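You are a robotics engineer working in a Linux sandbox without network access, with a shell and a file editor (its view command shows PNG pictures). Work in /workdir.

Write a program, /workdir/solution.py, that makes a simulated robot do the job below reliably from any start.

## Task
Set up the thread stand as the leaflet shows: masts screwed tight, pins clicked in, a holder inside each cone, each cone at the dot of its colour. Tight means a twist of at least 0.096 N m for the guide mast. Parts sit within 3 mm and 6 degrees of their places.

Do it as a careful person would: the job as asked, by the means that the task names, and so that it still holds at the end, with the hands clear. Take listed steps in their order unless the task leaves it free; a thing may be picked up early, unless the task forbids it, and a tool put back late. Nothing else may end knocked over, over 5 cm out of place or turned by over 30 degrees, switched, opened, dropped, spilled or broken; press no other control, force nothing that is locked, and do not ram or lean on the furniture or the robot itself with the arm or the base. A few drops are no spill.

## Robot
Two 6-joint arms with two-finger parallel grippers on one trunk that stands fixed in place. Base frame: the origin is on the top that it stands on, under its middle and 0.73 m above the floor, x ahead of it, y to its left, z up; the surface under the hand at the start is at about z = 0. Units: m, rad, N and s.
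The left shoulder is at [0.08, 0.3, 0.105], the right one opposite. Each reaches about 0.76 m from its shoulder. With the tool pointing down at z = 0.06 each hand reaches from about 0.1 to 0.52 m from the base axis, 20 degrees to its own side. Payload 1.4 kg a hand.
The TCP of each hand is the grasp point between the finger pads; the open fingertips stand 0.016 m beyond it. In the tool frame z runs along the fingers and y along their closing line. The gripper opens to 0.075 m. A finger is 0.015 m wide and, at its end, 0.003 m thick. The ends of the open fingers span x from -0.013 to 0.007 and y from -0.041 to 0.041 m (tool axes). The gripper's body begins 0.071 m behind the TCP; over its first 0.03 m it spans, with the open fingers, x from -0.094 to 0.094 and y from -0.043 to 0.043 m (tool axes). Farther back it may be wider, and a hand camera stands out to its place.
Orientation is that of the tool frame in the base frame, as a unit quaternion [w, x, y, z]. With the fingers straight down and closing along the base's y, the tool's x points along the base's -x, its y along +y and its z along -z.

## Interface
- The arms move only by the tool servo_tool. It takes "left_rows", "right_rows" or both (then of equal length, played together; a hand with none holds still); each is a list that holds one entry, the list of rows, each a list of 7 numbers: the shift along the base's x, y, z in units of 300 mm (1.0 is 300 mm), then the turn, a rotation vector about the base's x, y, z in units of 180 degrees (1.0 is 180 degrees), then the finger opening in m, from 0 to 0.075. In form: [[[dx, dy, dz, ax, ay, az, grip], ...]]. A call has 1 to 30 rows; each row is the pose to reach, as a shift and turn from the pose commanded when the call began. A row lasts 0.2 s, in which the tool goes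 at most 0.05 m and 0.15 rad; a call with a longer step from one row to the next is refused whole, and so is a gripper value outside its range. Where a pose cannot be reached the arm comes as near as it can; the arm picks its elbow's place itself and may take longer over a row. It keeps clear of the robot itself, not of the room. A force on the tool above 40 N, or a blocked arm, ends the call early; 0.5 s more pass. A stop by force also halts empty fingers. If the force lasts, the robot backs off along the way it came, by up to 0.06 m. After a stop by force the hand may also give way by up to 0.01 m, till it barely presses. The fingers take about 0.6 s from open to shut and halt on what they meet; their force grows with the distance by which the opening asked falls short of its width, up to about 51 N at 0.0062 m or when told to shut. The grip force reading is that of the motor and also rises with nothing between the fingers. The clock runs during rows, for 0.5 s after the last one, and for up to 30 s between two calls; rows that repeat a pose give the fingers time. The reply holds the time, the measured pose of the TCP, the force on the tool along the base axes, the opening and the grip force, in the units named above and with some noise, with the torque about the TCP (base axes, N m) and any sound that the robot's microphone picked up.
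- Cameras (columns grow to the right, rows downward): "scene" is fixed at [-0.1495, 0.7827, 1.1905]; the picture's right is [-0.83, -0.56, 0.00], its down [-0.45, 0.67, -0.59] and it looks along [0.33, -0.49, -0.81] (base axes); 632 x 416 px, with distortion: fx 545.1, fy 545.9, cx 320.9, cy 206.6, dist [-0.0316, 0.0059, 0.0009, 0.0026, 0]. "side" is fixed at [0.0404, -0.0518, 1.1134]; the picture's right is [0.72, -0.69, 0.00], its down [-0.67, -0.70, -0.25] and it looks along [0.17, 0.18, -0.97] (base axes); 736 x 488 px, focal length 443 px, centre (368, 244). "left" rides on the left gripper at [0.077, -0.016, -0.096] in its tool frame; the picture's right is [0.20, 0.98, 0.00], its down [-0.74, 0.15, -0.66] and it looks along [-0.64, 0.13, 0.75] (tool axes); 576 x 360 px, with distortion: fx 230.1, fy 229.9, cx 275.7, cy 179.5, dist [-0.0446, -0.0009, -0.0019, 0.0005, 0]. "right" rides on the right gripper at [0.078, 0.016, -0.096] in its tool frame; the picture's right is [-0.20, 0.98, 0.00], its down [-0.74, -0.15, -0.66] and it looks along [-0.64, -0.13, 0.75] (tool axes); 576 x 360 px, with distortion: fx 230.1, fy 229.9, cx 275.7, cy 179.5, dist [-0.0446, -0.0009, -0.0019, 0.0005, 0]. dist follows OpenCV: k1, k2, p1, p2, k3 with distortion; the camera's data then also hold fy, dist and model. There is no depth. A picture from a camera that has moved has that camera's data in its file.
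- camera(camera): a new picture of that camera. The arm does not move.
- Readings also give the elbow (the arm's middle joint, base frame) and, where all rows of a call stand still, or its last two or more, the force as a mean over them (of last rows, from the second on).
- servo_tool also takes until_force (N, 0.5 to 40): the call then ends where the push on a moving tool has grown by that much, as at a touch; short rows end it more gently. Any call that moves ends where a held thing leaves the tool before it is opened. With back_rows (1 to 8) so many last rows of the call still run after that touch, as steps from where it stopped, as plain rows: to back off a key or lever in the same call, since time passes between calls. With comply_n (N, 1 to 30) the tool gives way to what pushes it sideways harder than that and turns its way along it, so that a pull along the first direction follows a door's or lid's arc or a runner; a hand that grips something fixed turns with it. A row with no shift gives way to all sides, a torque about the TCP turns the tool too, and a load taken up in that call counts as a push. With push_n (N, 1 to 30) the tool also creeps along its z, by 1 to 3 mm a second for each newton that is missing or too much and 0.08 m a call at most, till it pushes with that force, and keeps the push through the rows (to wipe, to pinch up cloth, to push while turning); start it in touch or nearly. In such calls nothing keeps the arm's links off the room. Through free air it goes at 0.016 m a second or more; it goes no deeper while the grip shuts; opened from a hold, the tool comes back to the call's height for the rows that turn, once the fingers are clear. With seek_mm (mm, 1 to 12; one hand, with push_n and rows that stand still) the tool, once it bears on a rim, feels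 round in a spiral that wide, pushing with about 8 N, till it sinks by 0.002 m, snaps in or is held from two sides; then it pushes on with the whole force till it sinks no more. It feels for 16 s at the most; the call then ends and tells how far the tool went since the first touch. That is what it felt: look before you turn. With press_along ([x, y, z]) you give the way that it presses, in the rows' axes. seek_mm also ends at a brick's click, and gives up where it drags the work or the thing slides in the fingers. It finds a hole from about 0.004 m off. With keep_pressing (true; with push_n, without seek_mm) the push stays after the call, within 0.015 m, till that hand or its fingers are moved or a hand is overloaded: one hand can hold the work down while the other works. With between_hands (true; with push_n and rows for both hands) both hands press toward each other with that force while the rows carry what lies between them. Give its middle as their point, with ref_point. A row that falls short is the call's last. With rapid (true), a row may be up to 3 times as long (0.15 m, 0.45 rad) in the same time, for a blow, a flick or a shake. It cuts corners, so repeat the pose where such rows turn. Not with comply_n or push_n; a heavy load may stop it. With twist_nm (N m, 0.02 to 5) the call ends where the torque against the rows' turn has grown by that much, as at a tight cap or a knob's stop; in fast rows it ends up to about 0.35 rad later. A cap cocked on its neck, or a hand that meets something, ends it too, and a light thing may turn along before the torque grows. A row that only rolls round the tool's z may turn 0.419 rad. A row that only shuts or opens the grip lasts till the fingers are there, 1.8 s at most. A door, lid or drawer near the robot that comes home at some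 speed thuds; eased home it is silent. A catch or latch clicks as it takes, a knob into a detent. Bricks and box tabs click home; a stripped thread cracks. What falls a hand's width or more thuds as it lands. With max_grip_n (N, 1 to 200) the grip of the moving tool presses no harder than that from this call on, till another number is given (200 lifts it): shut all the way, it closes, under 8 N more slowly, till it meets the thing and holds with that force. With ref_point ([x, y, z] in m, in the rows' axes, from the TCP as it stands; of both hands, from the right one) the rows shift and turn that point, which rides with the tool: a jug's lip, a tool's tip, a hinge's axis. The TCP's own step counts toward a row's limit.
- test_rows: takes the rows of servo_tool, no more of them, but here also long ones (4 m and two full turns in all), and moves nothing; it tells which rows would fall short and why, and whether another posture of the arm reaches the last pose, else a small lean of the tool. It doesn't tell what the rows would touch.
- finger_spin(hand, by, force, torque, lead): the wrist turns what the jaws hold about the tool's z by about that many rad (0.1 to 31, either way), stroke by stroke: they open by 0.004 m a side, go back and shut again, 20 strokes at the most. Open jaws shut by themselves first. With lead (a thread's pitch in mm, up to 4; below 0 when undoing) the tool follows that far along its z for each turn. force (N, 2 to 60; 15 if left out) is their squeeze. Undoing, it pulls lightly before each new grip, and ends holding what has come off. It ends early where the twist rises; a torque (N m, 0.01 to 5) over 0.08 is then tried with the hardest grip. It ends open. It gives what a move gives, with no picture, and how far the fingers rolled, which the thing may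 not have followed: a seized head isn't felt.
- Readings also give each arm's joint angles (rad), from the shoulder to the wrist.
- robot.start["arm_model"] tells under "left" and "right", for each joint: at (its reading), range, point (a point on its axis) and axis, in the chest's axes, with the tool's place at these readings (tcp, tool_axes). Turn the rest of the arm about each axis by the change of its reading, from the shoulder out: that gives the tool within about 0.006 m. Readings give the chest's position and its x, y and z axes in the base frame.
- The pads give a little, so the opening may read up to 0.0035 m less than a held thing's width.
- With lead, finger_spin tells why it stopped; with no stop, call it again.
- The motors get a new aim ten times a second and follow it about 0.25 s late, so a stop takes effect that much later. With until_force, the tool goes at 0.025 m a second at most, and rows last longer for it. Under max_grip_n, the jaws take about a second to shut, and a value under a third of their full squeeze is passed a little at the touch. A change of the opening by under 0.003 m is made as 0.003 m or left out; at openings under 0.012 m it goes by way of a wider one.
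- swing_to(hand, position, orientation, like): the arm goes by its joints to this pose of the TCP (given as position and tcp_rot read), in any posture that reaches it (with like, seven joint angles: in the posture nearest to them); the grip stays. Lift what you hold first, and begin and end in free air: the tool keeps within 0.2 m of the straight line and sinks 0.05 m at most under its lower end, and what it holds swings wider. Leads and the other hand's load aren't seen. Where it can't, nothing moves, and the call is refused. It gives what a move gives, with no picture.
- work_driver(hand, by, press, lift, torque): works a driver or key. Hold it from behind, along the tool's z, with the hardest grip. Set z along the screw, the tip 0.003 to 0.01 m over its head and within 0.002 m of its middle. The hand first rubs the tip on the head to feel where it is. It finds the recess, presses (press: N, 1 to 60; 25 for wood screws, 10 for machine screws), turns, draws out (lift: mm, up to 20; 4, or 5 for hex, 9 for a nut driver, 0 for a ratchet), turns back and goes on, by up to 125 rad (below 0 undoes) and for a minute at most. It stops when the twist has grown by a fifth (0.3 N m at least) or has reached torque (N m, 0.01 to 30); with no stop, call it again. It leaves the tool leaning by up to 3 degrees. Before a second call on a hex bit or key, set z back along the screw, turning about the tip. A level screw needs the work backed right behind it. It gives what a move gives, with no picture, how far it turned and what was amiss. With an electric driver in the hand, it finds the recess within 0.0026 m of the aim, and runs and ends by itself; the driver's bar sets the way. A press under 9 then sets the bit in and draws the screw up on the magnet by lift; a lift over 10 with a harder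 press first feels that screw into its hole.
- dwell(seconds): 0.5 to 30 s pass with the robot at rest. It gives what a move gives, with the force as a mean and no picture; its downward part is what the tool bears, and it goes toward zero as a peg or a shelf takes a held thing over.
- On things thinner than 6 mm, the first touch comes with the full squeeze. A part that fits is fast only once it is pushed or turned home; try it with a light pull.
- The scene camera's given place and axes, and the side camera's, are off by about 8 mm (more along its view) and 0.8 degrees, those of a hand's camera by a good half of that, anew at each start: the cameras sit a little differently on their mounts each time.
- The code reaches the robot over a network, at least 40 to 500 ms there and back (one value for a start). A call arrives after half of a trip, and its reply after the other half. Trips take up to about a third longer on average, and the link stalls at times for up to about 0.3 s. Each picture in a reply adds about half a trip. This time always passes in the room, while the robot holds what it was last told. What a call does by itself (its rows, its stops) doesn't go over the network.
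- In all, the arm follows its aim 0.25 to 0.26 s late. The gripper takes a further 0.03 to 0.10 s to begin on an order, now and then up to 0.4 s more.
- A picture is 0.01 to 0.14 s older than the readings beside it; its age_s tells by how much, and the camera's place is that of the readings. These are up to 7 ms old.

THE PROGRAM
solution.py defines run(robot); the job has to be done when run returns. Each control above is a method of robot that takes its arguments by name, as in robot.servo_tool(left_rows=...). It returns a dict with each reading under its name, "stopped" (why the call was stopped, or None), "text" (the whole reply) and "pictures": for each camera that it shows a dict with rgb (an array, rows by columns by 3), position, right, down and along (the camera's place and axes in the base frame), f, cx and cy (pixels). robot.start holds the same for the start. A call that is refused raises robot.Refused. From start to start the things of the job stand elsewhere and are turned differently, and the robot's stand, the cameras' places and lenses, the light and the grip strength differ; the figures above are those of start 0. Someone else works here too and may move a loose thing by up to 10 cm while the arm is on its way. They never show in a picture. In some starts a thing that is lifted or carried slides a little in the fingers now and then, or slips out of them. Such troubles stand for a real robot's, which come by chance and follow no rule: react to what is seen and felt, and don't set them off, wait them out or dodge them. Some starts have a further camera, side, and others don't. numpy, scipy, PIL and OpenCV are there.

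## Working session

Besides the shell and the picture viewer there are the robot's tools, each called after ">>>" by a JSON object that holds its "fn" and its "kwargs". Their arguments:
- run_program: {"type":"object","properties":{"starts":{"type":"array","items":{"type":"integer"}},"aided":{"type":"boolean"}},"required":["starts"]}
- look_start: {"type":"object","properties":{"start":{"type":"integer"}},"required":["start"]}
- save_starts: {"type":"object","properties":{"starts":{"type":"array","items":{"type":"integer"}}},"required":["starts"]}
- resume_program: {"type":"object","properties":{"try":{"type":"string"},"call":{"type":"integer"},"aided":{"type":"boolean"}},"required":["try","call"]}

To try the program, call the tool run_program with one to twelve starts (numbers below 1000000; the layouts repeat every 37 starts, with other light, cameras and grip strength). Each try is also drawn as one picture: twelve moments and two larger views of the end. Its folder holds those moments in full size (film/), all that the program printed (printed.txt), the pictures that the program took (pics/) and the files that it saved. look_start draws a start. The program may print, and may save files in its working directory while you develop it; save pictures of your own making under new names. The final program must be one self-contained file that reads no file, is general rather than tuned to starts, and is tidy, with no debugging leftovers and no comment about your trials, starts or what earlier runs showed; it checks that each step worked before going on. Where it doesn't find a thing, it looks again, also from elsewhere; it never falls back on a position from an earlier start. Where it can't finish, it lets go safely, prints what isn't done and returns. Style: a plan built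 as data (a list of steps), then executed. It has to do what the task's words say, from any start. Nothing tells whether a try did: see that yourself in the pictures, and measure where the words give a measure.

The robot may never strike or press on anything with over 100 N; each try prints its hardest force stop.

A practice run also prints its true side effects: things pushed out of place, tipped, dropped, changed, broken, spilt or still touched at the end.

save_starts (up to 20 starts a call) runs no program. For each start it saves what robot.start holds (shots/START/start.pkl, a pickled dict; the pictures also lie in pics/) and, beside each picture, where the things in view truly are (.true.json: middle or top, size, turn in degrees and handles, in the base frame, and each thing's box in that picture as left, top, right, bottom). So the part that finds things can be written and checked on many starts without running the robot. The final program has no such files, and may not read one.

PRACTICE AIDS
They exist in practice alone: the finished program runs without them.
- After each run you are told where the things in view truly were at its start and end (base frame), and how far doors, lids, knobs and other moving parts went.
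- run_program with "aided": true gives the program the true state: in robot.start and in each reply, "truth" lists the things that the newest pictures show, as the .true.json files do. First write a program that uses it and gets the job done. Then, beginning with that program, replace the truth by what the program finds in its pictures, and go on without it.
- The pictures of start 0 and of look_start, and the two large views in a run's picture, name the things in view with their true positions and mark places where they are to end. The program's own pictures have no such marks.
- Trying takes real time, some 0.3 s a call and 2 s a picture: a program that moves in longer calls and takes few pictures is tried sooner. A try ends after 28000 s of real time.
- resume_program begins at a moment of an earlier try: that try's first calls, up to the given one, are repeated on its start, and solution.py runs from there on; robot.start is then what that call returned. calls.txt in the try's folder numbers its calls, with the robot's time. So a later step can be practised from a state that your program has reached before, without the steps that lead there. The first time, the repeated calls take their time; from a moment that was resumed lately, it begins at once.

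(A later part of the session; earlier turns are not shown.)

```bash
cd /workdir && cat src/h_grasp.py src/a_head.py; cat tmp/lq.sh tmp/ed.py
```

```text
# ---------------------------------------------------------------- choosing grasps

PAD = np.array([-2.5, 0, 4]) * MM
LIFT = 0.014


class Handling:
    """How a kind of part is held.

    Its grips are the tool's poses in the part's frame: the pads' middle at a level and an offset
    along x, drawn back by shallow, and the tool leant from the part's axis about its closing line.
    The part may be spun about its axis in any of them. capture: from how far off it finds its seat.
    play: how far it commonly lies off in the fingers: across and along itself, and pivoted between the pads.
    """

    def __init__(self, levels, leans, opening, squeeze, capture, play, retreat, shallows=(0,), offsets=(0,), spins=24):
        level, lean, shallow, offset = (lattice(levels, leans, shallows, offsets) * [MM, np.pi / 180, MM, MM]).T
        self.grips = grip_pose(level, lean, offset) @ frame(-np.outer(shallow, Z))
        self.costs = 60 * shallow + 3 * abs(offset) + 8 * abs(level - level[0]) + (lean < -0.1) * (1.2 if len(offsets) == 1 and capture < 1.5 else 0.1)
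        self.spins = turn(2, np.arange(spins) * 2 * np.pi / spins)
        self.opening, self.squeeze, self.capture, self.retreat = opening * MM, squeeze, capture * MM, np.array(retreat) * MM
        self.play = np.array([play[0], 0.4, play[1], play[2], 12]) * MM

    def way_out(self, grips):
        """The hand's move out of each grip: its retreat, or straight back if it comes from the part's side."""
        return frame(np.where(grips[..., 2, 2:3] > -0.5, -Z * max(length(self.retreat), 0.038), self.retreat))


def grip_pose(level, lean, offset=0.0):
    return frame(np.multiply.outer(level, Z) + np.multiply.outer(offset, X)) @ turn(1, np.pi - lean) @ frame(-PAD)


def leans(*upright):
    """Leans for a standing part, and those for a lying one."""
    return [*upright, *(way * lean for lean in (66, 78, 92, 106, 120, 134) for way in (1, -1))]


HANDLING = {
    MAST: Handling([90, 72], leans(0, 10, 18, 26, 34, 42, 50, 58), 38, 200, 1.15, (1.2, 0.3, 20), [-28, 0, -12], (0, 7, 11)),
    PIN: Handling([50], leans(0, 8, 16, 24, 32, 40, 47, 54, 60), 30, 200, 1.1, (1.2, 0.3, 20), [0, 0, -38], (0, 10, 14)),
    HOLDER: Handling([17, 20], leans(0, 10, 20, 30, 38, 45, 58, -10, -20, -30, -55), 44, 200, 2.0, (1.0, 1.0, 25), [0, 0, -32], (0, 4, 7)),
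    CONE: Handling([60, 48], leans(0, 10, 18, 26, 34, 42, 50, 58, -15, -30, -42, -54), 60, 35, 3.0, (1.0, 1.0, 20), [0, 0, -48], (0, 8)),
    BAR: Handling([4], range(-40, 41, 8), 40, 200, 1.0, (0.7, 1.2, 25), [0, 0, -28], (5,), (0, 34, -34, 66, -66), 2),
}


def fits_round(hand, shape, grips, opening):
    """Whether the open hand is clear of the part itself in each grip."""
    spheres = hand_spheres(hand, opening)
    gaps = Obstacles(shape.rods(), [box(frame(Z), -X, X)]).distance(carry(grips, spheres[:, :3])) - spheres[:, 3]
    return gaps.min(1) > 2 * MM


@dataclass
class Leg:
    """One arm takes a part with this grip and lets it go at the first of these places that will do, or else anywhere."""
    arm: Arm
    grip: np.ndarray
    places: list


class Planner:
    """Finds the grasps, and the places to hand over or turn a part, that bring it to its seat."""

    def __init__(self, world, finder):
        self.world, self.finder, self.locator, self.chance = world, finder, world.locator, finder.chance

    def room(self, arm, part):
        return Room(arm, self.world.obstacles(arm.hand, (part,), parked=True), HANDLING[part.shape].opening)

    def costs(self, room, shape, place, grips, tries=99, care=1.0):
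        """What it costs to take or leave a part at a place, by grip and spin; infinite if it can't be done.

        tries: how many spins of each grip are looked into. care scales the margins.
        """
        arm, handling = room.arm, HANDLING[shape]
        tools = place.now(self.locator) @ handling.spins @ grips[:, None]
        postures = arm.solve(np.stack([tools, tools @ handling.way_out(grips[:, None]), moved(tools, Z * (place.mouth + LIFT))], 2))
        lowest = carry(tools, [[0.086, 0, -0.11], [-0.08, 0, -0.07]])[..., 2].min(2)
        reach = np.where(lowest > 0.018, joint_room(postures).min(2), -1)
        reach[reach > 0] = arm.room(postures[reach > 0]).min(1)
        tilt = np.arccos(np.clip(-tools[..., 2, 2], -1, 1))
        costs = np.where(reach > 0.045 * care, 0.015 / np.maximum(reach, 0.01) + 0.4 * tilt ** 2, np.inf)
        costs[costs.argsort(1).argsort(1) >= tries] = np.inf
        open_ones = np.isfinite(costs)
        gaps = room.clearance(postures[open_ones].reshape(-1, 6)).reshape(-1, 3).min(1)
        costs[open_ones] += np.where(gaps > 3 * MM * care, 0.002 / np.maximum(gaps - 2 * MM, MM), np.inf)
        return costs

    def free_spots(self, part, count, size):
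        """Some spots with size of free room on the mat or the table, most of them within reach of both arms."""
        locator = self.locator
        cells = carry(locator.mat, lattice(np.arange(-0.3, 0.16, 0.015), span(0.48, 0.015), [-MAT_TOP]))
        away = np.array([length((cells - arm_root(hand))[:, :2]) for hand in HANDS])
        ground = cells[:, None] + np.r_[[0 * Z], circle(6) / 2, circle(14)] * (size + 0.012)
        floors = locator.floor(ground)
        gaps = self.world.obstacles(None, (part,), parked=True).distance(ground + Z * (floors[..., None] + 8 * MM))
        free = (np.ptp(floors, axis=1) == 0) & (floors[:, 0] < PLATE_TOP) & (gaps.min(1) > 9 * MM)
        odds = free * (away.min(0) > 0.17) * (away.min(0) < 0.42) * (1e-9 + (1 + 12 * part.upright * (away.max(0) < 0.47)))
        if not part.upright:
            odds *= np.exp(-length(cells - part.middle) / 0.25)
        return cells[self.chance.choice(len(cells), min(count, np.count_nonzero(odds)), False, (odds + 1e-30) / (odds + 1e-30).sum())]

    def free_seats(self, shape):
        """The holes or studs in which a rod may wait."""
        return [seat for seat in SEATS[shape] if shape in RODS and all(part.seat is not seat for part in self.world.parts)]

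    def standing(self, part, count):
        return [Place(pose) for pose in self.finder.rested(part.shape, self.free_spots(part, count, part.shape.radius(0)), np.eye(4))]

    def tipped(self, shape, place):
        """Places on the rim of its foot from which a part drops into a standing one."""
        attitudes = turn(2, np.arange(6) * np.pi / 3) @ turn(1, 0.5 * np.arctan2(shape.radius(0), shape.height / 2))
        return [Place(pose) for pose in self.finder.rested(shape, place.pose[:3, 3], attitudes)]

    def lying(self, part, count, lift):
        """Places for a part on its side, let go from lift higher up to leave room for the fingertips."""
        spots = self.free_spots(part, count, part.shape.height / 2)
        return [Place(moved(pose, Z * lift)) for heading in np.arange(8) * np.pi / 4 for pose in self.finder.laid(part.shape, spots, heading)]

    def stopovers(self, part, goal):
        """Yield more and more places where the part may wait on its way, each with the pose in which it comes to rest."""
        yield [(seat, seat) for seat in self.free_seats(part.shape) if seat is not goal]
        if part.shape in (HOLDER, CONE):
            standing = self.standing(part, 24)
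            yield [(place, place) for place in standing]
            if not part.upright:
                yield [(tipped, place) for place in standing[:8] for tipped in self.tipped(part.shape, place)]
        if not part.upright and part.shape is not BAR:
            yield [(Place(moved(place.pose, Z * 3 * MM * (part.shape in RODS))), place) for place in self.lying(part, 6, 0)]

    def resting_places(self, part):
        """Yield lists of places off the plate where a part can be let go, the better kinds first."""
        if part.shape is BAR:
            yield [part.origin]
            return
        standing = self.standing(part, 12)
        if part.shape not in RODS:
            yield standing
            yield [tipped for place in standing[:5] for tipped in self.tipped(part.shape, place)]
        yield self.lying(part, 5, 3 * MM)
        yield self.lying(part, 10, 8 * MM)
        yield standing

    def place_for(self, arm, wanted):
        """Where the part that a hand holds can be set down: at the first wanted place that will do, or else on free ground.

        Gives the place, and the part's pose in the hand spun to suit it.
        """
        part, room = arm.held, self.room(arm, arm.held)
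        for places in itertools.chain([[place] for place in wanted], self.resting_places(part)):
            costs = np.array([self.costs(room, part.shape, place, inverse(arm.in_hand)[None], care=0.4)[0] for place in places])
            if np.isfinite(costs).any():
                place, spin = np.unravel_index(costs.argmin(), costs.shape)
                return places[place], arm.in_hand @ inverse(HANDLING[part.shape].spins[spin])
        raise Trouble(f"the {part.shape.name} cannot be set down as it is held")

    def fetching(self, part):
        """A leg that only gets a part out of a tight spot, gripped anywhere, at any lean and even askew."""
        shape, handling, arms = part.shape, HANDLING[part.shape], list(self.world.arms.values())
        level, offset, lean, shallow = self.chance.uniform([0.3, -1, -2.6, 0], [0.75, 1, 2.6, 1], (500, 4)).T
        skew, shallow = self.chance.normal(0, 0.6, 500), shallow * np.clip(18 * MM - 0.7 * shape.radius(0), 7 * MM, 14 * MM)
        grips = grip_pose(level * shape.height, lean, 0.13 * offset * (shape is BAR))
        grips = grips @ frame(PAD) @ turn(2, skew) @ frame(-PAD - np.outer(shallow, Z))
        usable = fits_round(arms[0].hand, shape, grips, handling.opening)
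        grips, extra = grips[usable], (2 * skew ** 2 + 60 * shallow + abs(level - 0.55) + abs(offset) * (shape is BAR))[usable]
        costs = np.array([self.costs(self.room(arm, part), shape, Place(part.pose, part.mouth), grips, 6, 0.7) for arm in arms])
        if np.isinf(costs.min()):
            raise Trouble(f"no grasp reaches the {shape.name}")
        arm, grip, spin = np.unravel_index((costs + extra[:, None]).argmin(), costs.shape)
        return Leg(arms[arm], handling.spins[spin] @ grips[grip], [])

    def first_leg(self, part, goal):
        """The first leg of the cheapest way to the goal."""
        shape, handling, arms = part.shape, HANDLING[part.shape], list(self.world.arms.values())
        rooms = [self.room(arm, part) for arm in arms]
        usable = fits_round(arms[0].hand, shape, handling.grips, handling.opening)
        grips, extra = handling.grips[usable], handling.costs[usable]

        @functools.cache
        def table(place, tries=2):
            return np.array([self.costs(room, shape, place, grips, tries) for room in rooms])

        first = table(Place(part.pose, part.mouth), 99)
        if np.isinf(first.min()):
            return self.fetching(part)
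        places, leaving, taking = [goal], [table(goal, 99).min(2)], [np.inf + extra + np.zeros((2, 1))]
        for more in itertools.chain([[]], self.stopovers(part, goal)):
            places += [place for place, _ in more]
            leaving += [table(place).min(2) + 0.5 * place.on_plate for place, _ in more]
            taking += [table(settled).min(2) for _, settled in more]
            legs = (np.array(taking) + np.array(leaving)[:, None] + extra).min((2, 3)) + 1
            onward = dijkstra(np.where(np.isinf(legs), 0, legs), indices=0)
            totals = first.min(2) + extra + np.array(leaving) + 1 + onward[:, None, None]
            if totals.min() < 2.8 + 1.8 * (len(places) > 1) + 1.2 * (not part.upright):
                break
        if np.isinf(totals.min()):
            return self.fetching(part)
        place, arm, grip = np.unravel_index(totals.argmin(), totals.shape)
        return Leg(arms[arm], handling.spins[first[arm, grip].argmin()] @ grips[grip], [places[place]])

    def screwing(self, mast):
        """The arm and its tool poses, in the mast's frame, for the longest stroke that tightens the mast."""
        angles, offers = np.arange(0, -4 * np.pi, -np.pi / 18), []
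        retreat = frame(HANDLING[MAST].retreat)
        for arm in self.world.arms.values():
            room = self.room(arm, mast)
            for level, lean in lattice([0.091, 0.1], np.radians([0, 6, 12, 20, 28])):
                grips = turn(2, angles) @ grip_pose(level, lean)
                postures = arm.solve(mast.seat.now(self.locator) @ np.stack([grips[:36], grips[:36] @ retreat]))
                good = arm.room(np.nan_to_num(postures)) > 0.05
                good[good] = room.clearance(postures[good]) > 6 * MM
                good, entry = np.tile(good, 2)
                smooth = np.tile(abs(postures[0] - np.roll(postures[0], 1, 0)).max(1) < 0.4, 2)
                for first in np.flatnonzero(good[:36]):
                    count = 1 + np.argmin(np.r_[(good & smooth)[first + 1:first + 19], False])
                    doors = np.flatnonzero(entry[first:first + count])
                    if count > 4 and len(doors):
                        offers.append((count * (1 - 1.2 * lean), arm, grips[first:first + count], doors[0]))
        if not offers:
            raise Trouble("no hand can turn the mast")
        return max(offers, key=lambda offer: offer[0])[1:]


"""Sets up the thread stand: masts, pins, holders, cones and guide bar.

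The arms' own readings are a few degrees off, so every picture of a hand's camera is
matched against the base plate, the grid of the mat and the hand's fingertips, and a
filter learns from that where the hands truly are. The parts are found in the same
pictures. The job is a list of steps; each is checked before the next one begins.
Units: m, rad, N.
"""
import contextlib
import copy
import functools
import itertools
from dataclasses import dataclass

import cv2
import numpy as np
from scipy.sparse.csgraph import dijkstra
from scipy.spatial.transform import Rotation

HANDS = {"left": 1, "right": -1}
X, Y, Z = np.eye(3)
MM = 0.001


class Trouble(Exception):
    """An attempt did not work out; the step may be tried again."""


# ---------------------------------------------------------------- geometry

def unit(v):
    return v / np.maximum(np.linalg.norm(v, axis=-1, keepdims=True), 1e-12)


def length(v):
    return np.linalg.norm(v, axis=-1)


def dot(a, b):
    return np.sum(a * b, axis=-1)


def frame(position=(0, 0, 0), rotation=np.eye(3)):
    """A 4 x 4 pose, or a stack of them."""
    position, rotation = np.asarray(position, float), np.asarray(rotation, float)
    pose = np.zeros(np.broadcast_shapes(position.shape[:-1], rotation.shape[:-2]) + (4, 4))
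    pose[..., :3, :3], pose[..., :3, 3], pose[..., 3, 3] = rotation, position, 1
    return pose


def turn(axis, angle):
    """The pose turned by angle about the coordinate axis 0, 1 or 2."""
    pose = frame(np.zeros(np.shape(angle) + (3,)))
    i, j = (axis + 1) % 3, (axis + 2) % 3
    pose[..., i, i] = pose[..., j, j] = np.cos(angle)
    pose[..., j, i] = np.sin(angle)
    pose[..., i, j] = -pose[..., j, i]
    return pose


def inverse(pose):
    back = np.swapaxes(pose[..., :3, :3], -1, -2)
    return frame(-(back @ pose[..., :3, 3:])[..., 0], back)


def carry(pose, points):
    """Points given in the pose's own axes, in the outer frame."""
    return np.asarray(points, float) @ np.swapaxes(pose[..., :3, :3], -1, -2) + (
        pose[..., :3, 3] if np.ndim(points) == 1 else pose[..., None, :3, 3])


def twist(start, end):
    """The shift and the rotation vector that lead from one pose to another."""
    spin = Rotation.from_matrix(end[..., :3, :3] @ np.swapaxes(start[..., :3, :3], -1, -2))
    return np.concatenate([end[..., :3, 3] - start[..., :3, 3], spin.as_rotvec()], -1)


def nudge(pose, step):
    """The pose shifted by step[:3] and turned about its own origin by step[3:]."""
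    step = np.asarray(step, float)
    return frame(pose[..., :3, 3] + step[..., :3],
                 Rotation.from_rotvec(step[..., 3:]).as_matrix() @ pose[..., :3, :3])


def moved(pose, shift):
    return frame(pose[..., :3, 3] + shift, pose[..., :3, :3])


def axis_frame(foot, axis):
    """A pose at foot with its z along axis."""
    axis = unit(np.asarray(axis, float))
    side = unit(np.cross(np.where(abs(axis[..., 2:]) > 0.7, Y, Z), axis))
    return frame(foot, np.stack([side, np.cross(axis, side), axis], -1))


def angle_between(a, b):
    return np.arctan2(length(np.cross(a, b)), dot(a, b))


def lattice(*axes):
    """All combinations of the given values, one to a row."""
    return np.stack(np.meshgrid(*axes, indexing="ij"), -1).reshape(-1, len(axes))


def span(reach, step):
    """Values from -reach to reach, zero among them."""
    count = int(round(reach / step))
    return np.arange(-count, count + 1) * step


def radial(angle):
    return np.stack([np.cos(angle), np.sin(angle), 0 * angle], -1)


def circle(count):
    return radial(np.arange(count) * 2 * np.pi / count)


#!/bin/bash
# compact log: lq.sh RUN from to [exclude]
/workdir/tmp/lg.sh $1 $2 $3 "${4:-NOTHING}" | awk '/(dab|glide|click) foot/{sub(/^ dab foot /,"");sub(/^ glide foot /,"g");sub(/^ click foot /,"c");sub(/ aim.*/,"");printf "%s",$0;d=1;next} {if(d)print "";d=0;print}' | sed -E 's/ doubt [0-9.>]+//; s/ eye / /' | cut -c1-800
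def sub(f,a,b,n=1):
    f='/workdir/'+f; s=open(f).read(); assert s.count(a)>=1,(f,a); assert n==0 or s.count(a)==n,(f,a,s.count(a)); open(f,'w').write(s.replace(a,b))
def between(f,a,b,new):
    f='/workdir/'+f; s=open(f).read(); i=s.index(a); j=s.index(b,i) if b else len(s); open(f,'w').write(s[:i]+new+s[j:])
```

```bash
cd /workdir && cat tmp/lg.sh; cat tmp/trace.py; tmp/lq.sh 035_start74 14 15 | head -90
```

```text
#!/bin/bash
# lg.sh RUN from to [grep -v pattern]: part of a log
awk -v a="== $2 " -v b="== $3 " 'index($0,a)==1{p=1} index($0,b)==1{p=0} p' /workdir/runs/$1*/log.txt | grep -v "^   part" | grep -Ev "${4:-NOTHING}" | sed -E 's/ +/ /g; s/\[ /[/g; s/ \([0-9.]+s\)//; s/ ax\[-?0\. -?0\. 100\.\]//' | cut -c1-150
wrap(Stock,'add',lambda s,p:pstr(p)); wrap(Stock,'lose',lambda s,p:pstr(p))
wrap(Stock,'inspect',lambda s,p,*a:pstr(p),lambda s,r,p,*a:f'{len(r)} {pstr(p)}')
wrap(Stock,'refind',None,lambda s,r,p,*a:f'{r} {pstr(p)}')
wrap(Planner,'first_leg',None,lambda s,r,p,g:f'{r.arm.hand} lean {lean(r.grip)} at {mm(carry(r.grip,PAD))} skew {r.grip[2,1]:.2f} '+(f'to {mm(r.places[0].now(s.locator)[:3,3])} {"goal" if r.places[0] is g else "stop"}' if r.places else 'FETCH'))
wrap(Fitter,'watch',None,lambda s,r,a,p,v:pstr(p))
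wrap(Fitter,'pick',lambda s,a,p,*r:a.hand+' '+pstr(p),lambda s,r,a,*x:hstr(a))
wrap(Fitter,'close',None,lambda s,r,a,w,*q:f'w {a.stance.opening*1000:.1f} of {w*1000:.1f}')
wrap(Arm,'settle',None,lambda s,r,*a:f'{r*1000:.1f}')
wrap(Fitter,'regard',lambda s,a,*x:hstr(a),lambda s,r,a,*x:hstr(a))
wrap(Fitter,'put',lambda s,a,p:a.hand,lambda s,p,a,w:f'off {mm(s.offset(a,p))} {tw(p.now(s.locator),a.tool@a.in_hand)[-22:]}')
wrap(Planner,'place_for',None,lambda s,r,a,w:'wanted' if w and r[0] is w[0] else f'OTHER {mm(r[0].now(s.locator)[:3,3])} ax{np.round(r[0].now(s.locator)[:3,2]*100)}')
wrap(Fitter,'touch_off',None,lambda s,r,a,p:hstr(a))
wrap(Fitter,'click',None,lambda s,r,a:f'foot {mm((a.tool@a.in_hand)[:3,3])}')
wrap(Fitter,'release',lambda s,a,p,*r:f'off {mm(s.offset(a,p))}')
wrap(Fitter,'screw',lambda s,m:'')
wrap(Planner,'screwing',None,lambda s,r,m:f'{r[0].hand} lean {lean(r[1][0])} n {len(r[1])} door {r[2]}')
_follow=Arm.follow
def follow(s,path,*a,**k):
    r=_follow(s,path,*a,**k); who=sys._getframe(1).f_code.co_name; who2=sys._getframe(2).f_code.co_name
    if who in('dab','click') or who2=='lower' and who=='glide': log(f'      {who} foot',mm(carry(inverse(s.locator.plate),(s.tool@s.in_hand)[:3,3])),'aim',mm(carry(inverse(s.locator.plate),(s.tool_at(path[-1])@s.in_hand)[:3,3])),'F',r[s.hand+'_ft_force'])
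    if who=='stroke': log(f'      stroke w{s.stance.opening*1000:.1f} M',np.round(np.array(r[s.hand+'_moment'])*100),'miss',tw(s.tool_at(path[-1]),s.tool))
    return r
Arm.follow=follow
== 14 put a cone at its dot (2 of 5) call 600 t1255 real 2021 cpu 67 mem 293
 first_leg -> left lean 120 at [0. 0. 60.] skew 0.00 to [112.5 508.7 24. ] stop
 [600 t1255] inspect cone[487.9 419.4 24. ] ax[98. 17. -10.] hue-0 s1.00
 v101 l t1269 [473 309 191] plate 0/0 mat 14/16 
 v102 l t1276 [494 495 248] plate 0/0 mat 24/25 
 refind -> True cone[487.5 419. 24. ] ax[98. 17. -10.] hue-0 s1.00
 inspect -> 2 cone[487.5 419. 24. ] ax[98. 17. -10.] hue-0 s1.00
 first_leg -> left lean 120 at [0. 0. 60.] skew 0.00 to [126.9 524.3 24. ] stop
 [604 t1276] pick left cone[487.5 419. 24. ] ax[98. 17. -10.] hue-0 s1.00
 v103 l t1286 [417 395 123] plate 0/0 mat 1/3 
 watch -> cone[487.5 418.2 24. ] ax[98. 18. -10.] hue-0 s1.00
 v104 l t1289 [437 395 81] plate 0/0 mat 0/4 
!!! put a cone at its dot (2 of 5): something is no longer where it was
 [609 t1290] inspect cone[487.4 418.3 24. ] ax[98. 18. -10.] hue-0 s0.00
 v105 l t1295 [540 381 250] plate 0/0 mat 0/19 
 v106 l t1299 [407 354 185] plate 0/0 mat 7/7 
 refind -> True cone[487.2 418.2 24. ] ax[98. 19. -10.] hue-0 s0.00
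 inspect -> 2 cone[487.2 418.2 24. ] ax[98. 19. -10.] hue-0 s1.00
 first_leg -> left lean 120 at [0. 0. 60.] skew 0.00 to [-3.4 446.9 24. ] stop
 [613 t1299] inspect cone[487.2 418.2 24. ] ax[98. 19. -10.] hue-0 s1.00
 v107 l t1309 [454 399 232] plate 0/0 mat 16/23 
 v108 l t1317 [495 546 234] plate 0/0 mat 37/37 
 refind -> True cone[487.1 419.3 24. ] ax[98. 18. -10.] hue-0 s1.00
 inspect -> 2 cone[487.1 419.3 24. ] ax[98. 18. -10.] hue-0 s1.00
 first_leg -> left lean 120 at [0. 0. 48.] skew 0.00 to [37. 520.5 24. ] stop
 [618 t1317] pick left cone[487.1 419.3 24. ] ax[98. 18. -10.] hue-0 s1.00
 v109 l t1328 [405 391 123] plate 0/0 mat 7/7 
 watch -> cone[487.1 418.4 24. ] ax[98. 19. -10.] hue-0 s1.00
 v110 l t1331 [425 393 81] plate 0/0 mat 5/8 
!!! put a cone at its dot (2 of 5): something is no longer where it was
 [623 t1332] inspect cone[486.7 418.1 24. ] ax[98. 19. -10.] hue-0 s0.00
 v111 l t1338 [545 382 253] plate 0/0 mat 125/129 
 v112 l t1346 [450 573 201] plate 0/0 mat 0/0 
 refind -> True cone[488.2 419.3 24. ] ax[98. 17. -10.] hue-0 s0.00
 inspect -> 2 cone[488.2 419.3 24. ] ax[98. 17. -10.] hue-0 s1.00
 first_leg -> left lean 120 at [0. 0. 48.] skew 0.00 to [344.4 372.8 33. ] stop
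 [628 t1346] inspect cone[488.2 419.3 24. ] ax[98. 17. -10.] hue-0 s1.00
 v113 l t1355 [480 544 187] plate 0/0 mat 48/49 
 v114 l t1363 [488 310 201] plate 0/0 mat 49/49 
 refind -> True cone[487.3 417.6 24. ] ax[98. 17. -10.] hue-0 s1.00
 inspect -> 2 cone[487.3 417.6 24. ] ax[98. 17. -10.] hue-0 s1.00
 first_leg -> left lean 120 at [0. 0. 48.] skew 0.00 to [68.2 491.8 24. ] stop
 [633 t1363] pick left cone[487.3 417.6 24. ] ax[98. 17. -10.] hue-0 s1.00
 v115 l t1374 [406 391 125] plate 0/0 mat 7/7 
 watch -> cone[487.2 417.6 24. ] ax[98. 18. -10.] hue-0 s1.00
 v116 l t1376 [427 393 80] plate 0/0 mat 0/8 
!!! put a cone at its dot (2 of 5): something is no longer where it was
 [638 t1378] inspect cone[486.9 417.8 24. ] ax[98. 17. -10.] hue-0 s0.00
 v117 l t1383 [461 529 202] plate 0/0 mat 36/41 
 v118 l t1390 [466 318 201] plate 0/0 mat 6/6 
 refind -> True cone[488.2 418.7 24. ] ax[98. 18. -10.] hue-0 s0.00
 inspect -> 2 cone[488.2 418.7 24. ] ax[98. 18. -10.] hue-0 s1.00
 first_leg -> left lean 120 at [0. 0. 48.] skew 0.00 to [97.6 508.1 24. ] stop
 [642 t1390] inspect cone[488.2 418.7 24. ] ax[98. 18. -10.] hue-0 s1.00
 v119 l t1398 [511 370 218] plate 0/0 mat 35/35 
 v120 l t1405 [388 523 180] plate 0/0 mat 25/25 
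 refind -> True cone[487.4 418.3 24. ] ax[98. 18. -10.] hue-0 s1.00
 inspect -> 2 cone[487.4 418.3 24. ] ax[98. 18. -10.] hue-0 s1.00
 first_leg -> left lean 120 at [-6.9 0. 44. ] skew 0.00 to [375. 359.1 33. ] stop
 [646 t1405] pick left cone[487.4 418.3 24. ] ax[98. 18. -10.] hue-0 s1.00
 v121 l t1415 [403 389 130] plate 0/0 mat 7/7 
 watch -> cone[487.5 417.9 24. ] ax[98. 19. -10.] hue-0 s1.00
 v122 l t1417 [422 391 88] plate 0/0 mat 2/9 
!!! put a cone at its dot (2 of 5): something is no longer where it was
 [651 t1419] inspect cone[487.7 418.1 24. ] ax[98. 18. -10.] hue-0 s0.00
 v123 l t1425 [465 517 200] plate 0/0 mat 18/28 
 v124 l t1433 [453 308 181] plate 0/0 mat 2/2 
 refind -> True cone[488.3 419.1 24. ] ax[98. 18. -10.] hue-0 s0.00
 inspect -> 2 cone[488.3 419.1 24. ] ax[98. 18. -10.] hue-0 s1.00
 first_leg -> left lean 120 at [0. 0. 60.] skew 0.00 to [-33.4 445.6 24. ] stop
 [656 t1433] inspect cone[488.3 419.1 24. ] ax[98. 18. -10.] hue-0 s1.00
 v125 l t1439 [441 318 173] plate 0/0 mat 14/14 
 v126 l t1446 [482 556 187] plate 0/0 mat 42/50 
 refind -> True cone[486.7 417.9 24. ] ax[98. 20. -10.] hue-0 s1.00
 inspect -> 2 cone[486.7 417.9 24. ] ax[98. 20. -10.] hue-0 s1.00
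 first_leg -> left lean 120 at [0. 0. 48.] skew 0.00 to [190.4 -175.7 33. ] stop
 [660 t1446] pick left cone[486.7 417.9 24. ] ax[98. 20. -10.] hue-0 s1.00
 v127 l t1458 [406 388 121] plate 0/0 mat 9/9 
 watch -> cone[486.7 417.4 24. ] ax[98. 20. -10.] hue-0 s1.00
 v128 l t1460 [426 392 82] plate 0/0 mat 6/8 
 watch -> cone[486.1 417.8 24. ] ax[98. 19. -10.] hue-0 s1.00
 settle -> 0.4
 close -> w 39.4 of 38.8
 pick -> foot[37.5 0. -20.5] ax[-87.1 0. 49.2] w39.4
 [667 t1464] put left
 place_for -> wanted
 [669 t1477] regard foot[37.5 0. -20.5] ax[-87.1 0. 49.2] w39.4
 v129 l t1477 [133 -136 103] plate 14/32 mat 86/114 
 truth: held believed [-47.5 -251.8 15.6] cone[-47. -254. 14.]t96
 regard -> foot[34.4 0. -24. ] ax[-83.4 0.1 55.1] w39.4
```

```bash
cd /workdir && tmp/lq.sh 035_start74 14 16 "^ *v[0-9]+ |inspect|refind" | tail -n +30 | head -70; cat tmp/sv.py
```

```text
 [667 t1464] put left
 place_for -> wanted
 [669 t1477] regard foot[37.5 0. -20.5] ax[-87.1 0. 49.2] w39.4
 truth: held believed [-47.5 -251.8 15.6] cone[-47. -254. 14.]t96
 regard -> foot[34.4 0. -24. ] ax[-83.4 0.1 55.1] w39.4
g[-72.9 -219.1 14. ]g[-72.9 -221.5 12.5]g[-72.9 -221.6 11.5]g[-72.2 -222.8 8.1]
 put -> off [1.7 0.5 2.1] 2.1] [-0.1 -0.5 -0.2]
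 [674 t1482] release off [1.7 0.5 2.1]
 first_leg -> right lean 66 at [-7.3 0. 63.3] skew 0.00 to [245.9 -17.9 27. ] goal
 first_leg -> right lean 66 at [-7.3 0. 63.3] skew 0.00 to [245.8 -18. 27. ] goal
 [683 t1505] pick right cone[192.5 -176.4 33. ] ax[70. -70. -10.] hue-0 s1.00
 watch -> cone[192.9 -176.3 33. ] ax[70. -71. -10.] hue-0 s1.00
 watch -> cone[193. -176.2 33. ] ax[70. -71. -10.] hue-0 s1.00
 settle -> 0.7
 close -> w 36.5 of 35.9
 pick -> foot[51.3 0. 36.5] ax[-91.3 0. -40.8] w36.5
 [690 t1517] put right
 place_for -> wanted
 ! r 1521.3 stopped in row 6 (right hand): the held thing left the tool; the commanded pose is now the measured one ['stopped in row 6 (right hand): t
!!! put a cone at its dot (2 of 5): the right arm did not get through
!!! put a cone at its dot (2 of 5): the cone has slipped out of the fingers
 [692 t1522] put right
 place_for -> OTHER [343.4 -275.5 9. ]
== 15 put a cone at its dot (3 of 5) call 692 t1522 real 2334 cpu 143 mem 293
 [692 t1522] lose cone[199.5 -164.8 60.4] ax[76. -63. 16.] hue-0 s1.00
 [699 t1538] add cone[207.9 -185.9 33. ] ax[75. -66. -10.] hue-0 s0.63
 first_leg -> left lean 10 at [0. 0. 60.] skew 0.00 to [243. 50.2 27. ] goal
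 first_leg -> left lean 10 at [-0. 0. 60.] skew 0.00 to [243. 50.2 27. ] goal
 [706 t1560] pick left cone[290.4 295.1 0.4] ax[-35. 4. 93.] hue-141 s1.00
 watch -> cone[287.8 301.2 -0.4] ax[-33. -7. 94.] hue-141 s1.00
 watch -> cone[282.9 301.7 2. ] ax[-12. -15. 98.] hue-141 s1.00
 settle -> 1.6
 close -> w 39.1 of 36.5
 pick -> foot[9.2 0. 65.3] ax[-17.4 -0. -98.5] w38.9
 [715 t1574] put left
 place_for -> wanted
 [716 t1581] regard foot[9.2 0. 65.3] ax[-17.4 -0. -98.5] w38.9
 truth: held believed [-13.1 5.2 113.4] holder[-13. 0. 14.]t0 cone[-13. 6. 122.]t11 pin[-12. 0. 22.]t1
 regard -> foot[9.1 2.8 64.7] ax[-17.5 -4.3 -98.4] w38.9
[-9.9 5.1 59.4][-12.2 1.7 60.1][-12. 0.6 60.8][-12.3 0.8 52.9]g[-12. -3. 50.9]g[-14.6 1.5 41.6]g[-15.7 1. 34.1]g[-15.7 0.6 24.8]g[-14.6 -0.7 22. ]g[-13.2 -2.5 21.6][-10.7 -3. 21.9][-11.6 2.1 22.5][-15.3 0.5 22.1][-10.1 -0.4 22. ][-12.5 3. 22.4][-15.1 -1.3 22.2][-14. 2.1 22. ][-8.6 -2.3 21.5][-12.8 3.1 22.2]
!!! put a cone at its dot (3 of 5): the cone does not find its seat
 [738 t1634] put left
 place_for -> OTHER [102.2 104.7 0. ]
 [739 t1637] regard foot[9.1 2.8 64.7] ax[-17.5 -4.3 -98.4] w38.9
 truth: held believed [-151.1 64.1 31.9] cone[-153. 65. 40.]t9
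 regard -> foot[9. 2.8 64.2] ax[-17.5 -4.4 -98.4] w38.9
g[-150.2 61.1 -10.8]g[-150.4 64.5 -16.8]g[-150.8 65.1 -26.2]g[-149.4 64.5 -29.5]
 put -> off [0.8 4.6 -2.5] -2.5] [0.1 -0.4 0.3]
 [744 t1643] release off [0.8 4.6 -2.5]
 first_leg -> left lean 18 at [0. -0. 60.] skew 0.00 to [243.1 50.5 27. ] goal
 first_leg -> left lean 18 at [0. -0. 60.] skew 0.00 to [243.2 50.6 27. ] goal
 [749 t1650] pick left cone[95.8 118.4 0. ] hue-141 s1.00
 watch -> cone[96. 118.2 0. ] hue-141 s1.00
 watch -> cone[95.9 117.7 0. ] hue-141 s1.00
 settle -> 1.3
 close -> w 37.4 of 36.5
 pick -> foot[17. 0. 59.7] ax[-32.2 -0. -94.7] w37.6
 [756 t1661] put left
 place_for -> wanted
 [757 t1665] regard foot[17. 0. 59.7] ax[-32.2 -0. -94.7] w37.6
 truth: held believed [-13.1 5.3 113.4] holder[-13. 0. 14.]t0 cone[-13. 5. 113.]t0 pin[-13. 1. 22.]t2
 regard -> foot[16.6 -0. 59.8] ax[-31.9 0. -94.8] w37.6
[-10.2 2.8 64.5][-12.3 1.4 56.9][-12.2 0.3 59. ][-12.1 -0.5 53.4]g[-12.5 -2.5 52.7]g[-13.3 -1.9 45.5]g[-13.5 -0.3 35.4]g[-13.5 0.7 26.5]g[-14. 1.5 17. ]g[-14.4 1.7 8.6]g[-13.7 1.1 0.8]g[-12.1 -2.4 0.8]
 put -> off [-0.1 -2.4 0.8] 0.8] [-0.9 -0.6 -0. ]
 [771 t1689] release off [-0.1 -2.4 0.8]
# show views with the believed parts: sv.py RUN cols scale idx[:x,y,z,w,h]...
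from dv import *
run,cols,sc=sys.argv[1],int(sys.argv[2]),float(sys.argv[3]); SH={s.name:s for s in(MAST,PIN,HOLDER,CONE,BAR,RACK)}
ims=[]
for a in sys.argv[4:]:
    i,*c=a.split(':'); v=load(glob.glob(f'/workdir/runs/{run}*/v{int(i):03d}.pkl')[0]); pts=[]
    P=[(SH[n],T) for n,T,_ in v.parts]; held=None
    if v.held: held=(SH[v.held[0]],v.tool@v.held[1]); P=[p for p in P if not(p[0] is held[0] and length((p[1]-held[1])[:3,3])<.012)]
    def out(s,T): p,pc,_=s.outline(carry(inverse(T),v.eye)[None]); return carry(T,p[0][length(pc[0])>0])
    pts=[np.concatenate([out(*p) for p in P]+[np.zeros((0,3))]),out(*held) if held else [],carry(v.plate,np.concatenate([STUDS+Z*.014,HOLES]))]
    pts=[p[(p-v.eye)@v.pose[:3,2]>0.01] if len(p) else p for p in pts]
    if c and c[0][0]=='n': pts=[]; c=[c[0][1:]] if c[0][1:] else []
    if c:
        c=[float(x) for x in c[0].split(',')]; cen=np.array(c[:3])/1000 if len(c)==5 else c[:2]; im=crop(v,cen,c[-2],c[-1],sc,pts)
    else: im=crop(v,(288,180),576,360,sc,pts)
    cv2.putText(im,i,(4,16),0,.55,(255,255,0),2); ims.append(im)
sheet(ims,cols)
```

```bash
cd /workdir && tmp/lq.sh 035_start74 15 16 | head -32; cd tmp && python sv.py 035_start74 2 1 103 104 116 128
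```

```text
== 15 put a cone at its dot (3 of 5) call 692 t1522 real 2334 cpu 143 mem 293
 [692 t1522] lose cone[199.5 -164.8 60.4] ax[76. -63. 16.] hue-0 s1.00
 v134 r t1526 [207 -168 296] plate 41/46 mat 250/254 
 v135 r t1531 [236 -374 226] plate 66/83 mat 215/225 
 v136 r t1538 [41 -148 248] plate 133/200 mat 144/145 
 [699 t1538] add cone[207.9 -185.9 33. ] ax[75. -66. -10.] hue-0 s0.63
 [699 t1538] inspect cone[207.9 -185.9 33. ] ax[75. -66. -10.] hue-0 s0.63
 v137 r t1544 [167 -298 214] plate 29/30 mat 178/196 
 v138 r t1550 [300 -119 244] plate 0/0 mat 204/206 
 refind -> True cone[207.5 -184.6 33. ] ax[74. -67. -10.] hue-0 s0.63
 inspect -> 2 cone[207.5 -184.6 33. ] ax[74. -67. -10.] hue-0 s1.00
 first_leg -> left lean 10 at [0. 0. 60.] skew 0.00 to [243. 50.2 27. ] goal
 [703 t1550] inspect cone[279.3 297. 9. ] hue-141 s1.00
 v139 l t1560 [221 304 244] plate 1/1 mat 221/232 
 refind -> True cone[290.4 295.1 0.4] ax[-35. 4. 93.] hue-141 s1.00
 inspect -> 1 cone[290.4 295.1 0.4] ax[-35. 4. 93.] hue-141 s1.00
 first_leg -> left lean 10 at [-0. 0. 60.] skew 0.00 to [243. 50.2 27. ] goal
 [706 t1560] pick left cone[290.4 295.1 0.4] ax[-35. 4. 93.] hue-141 s1.00
 v140 l t1564 [209 205 183] plate 0/0 mat 168/179 
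 watch -> cone[287.8 301.2 -0.4] ax[-33. -7. 94.] hue-141 s1.00
 v141 l t1567 [234 200 129] plate 8/8 mat 118/126 
 watch -> cone[282.9 301.7 2. ] ax[-12. -15. 98.] hue-141 s1.00
 settle -> 1.6
 close -> w 39.1 of 36.5
 pick -> foot[9.2 0. 65.3] ax[-17.4 -0. -98.5] w38.9
 [715 t1574] put left
 place_for -> wanted
 [716 t1581] regard foot[9.2 0. 65.3] ax[-17.4 -0. -98.5] w38.9
 v142 l t1581 [179 128 246] plate 85/118 mat 157/177 
 truth: held believed [-13.1 5.2 113.4] holder[-13. 0. 14.]t0 cone[-13. 6. 122.]t11 pin[-12. 0. 22.]t1
 regard -> foot[9.1 2.8 64.7] ax[-17.5 -4.3 -98.4] w38.9
[-9.9 5.1 59.4][-12.2 1.7 60.1][-12. 0.6 60.8][-12.3 0.8 52.9]g[-12. -3. 50.9]g[-14.6 1.5 41.6]g[-15.7 1. 34.1]g[-15.7 0.6 24.8]g[-14.6 -0.7 22. ]g[-13.2 -2.5 21.6][-10.7 -3. 21.9][-11.6 2.1 22.5][-15.3 0.5 22.1][-10.1 -0.4 22. ][-12.5 3. 22.4][-15.1 -1.3 22.2][-14. 2.1 22. ][-8.6 -2.3 21.5][-12.8 3.1 22.2]
```

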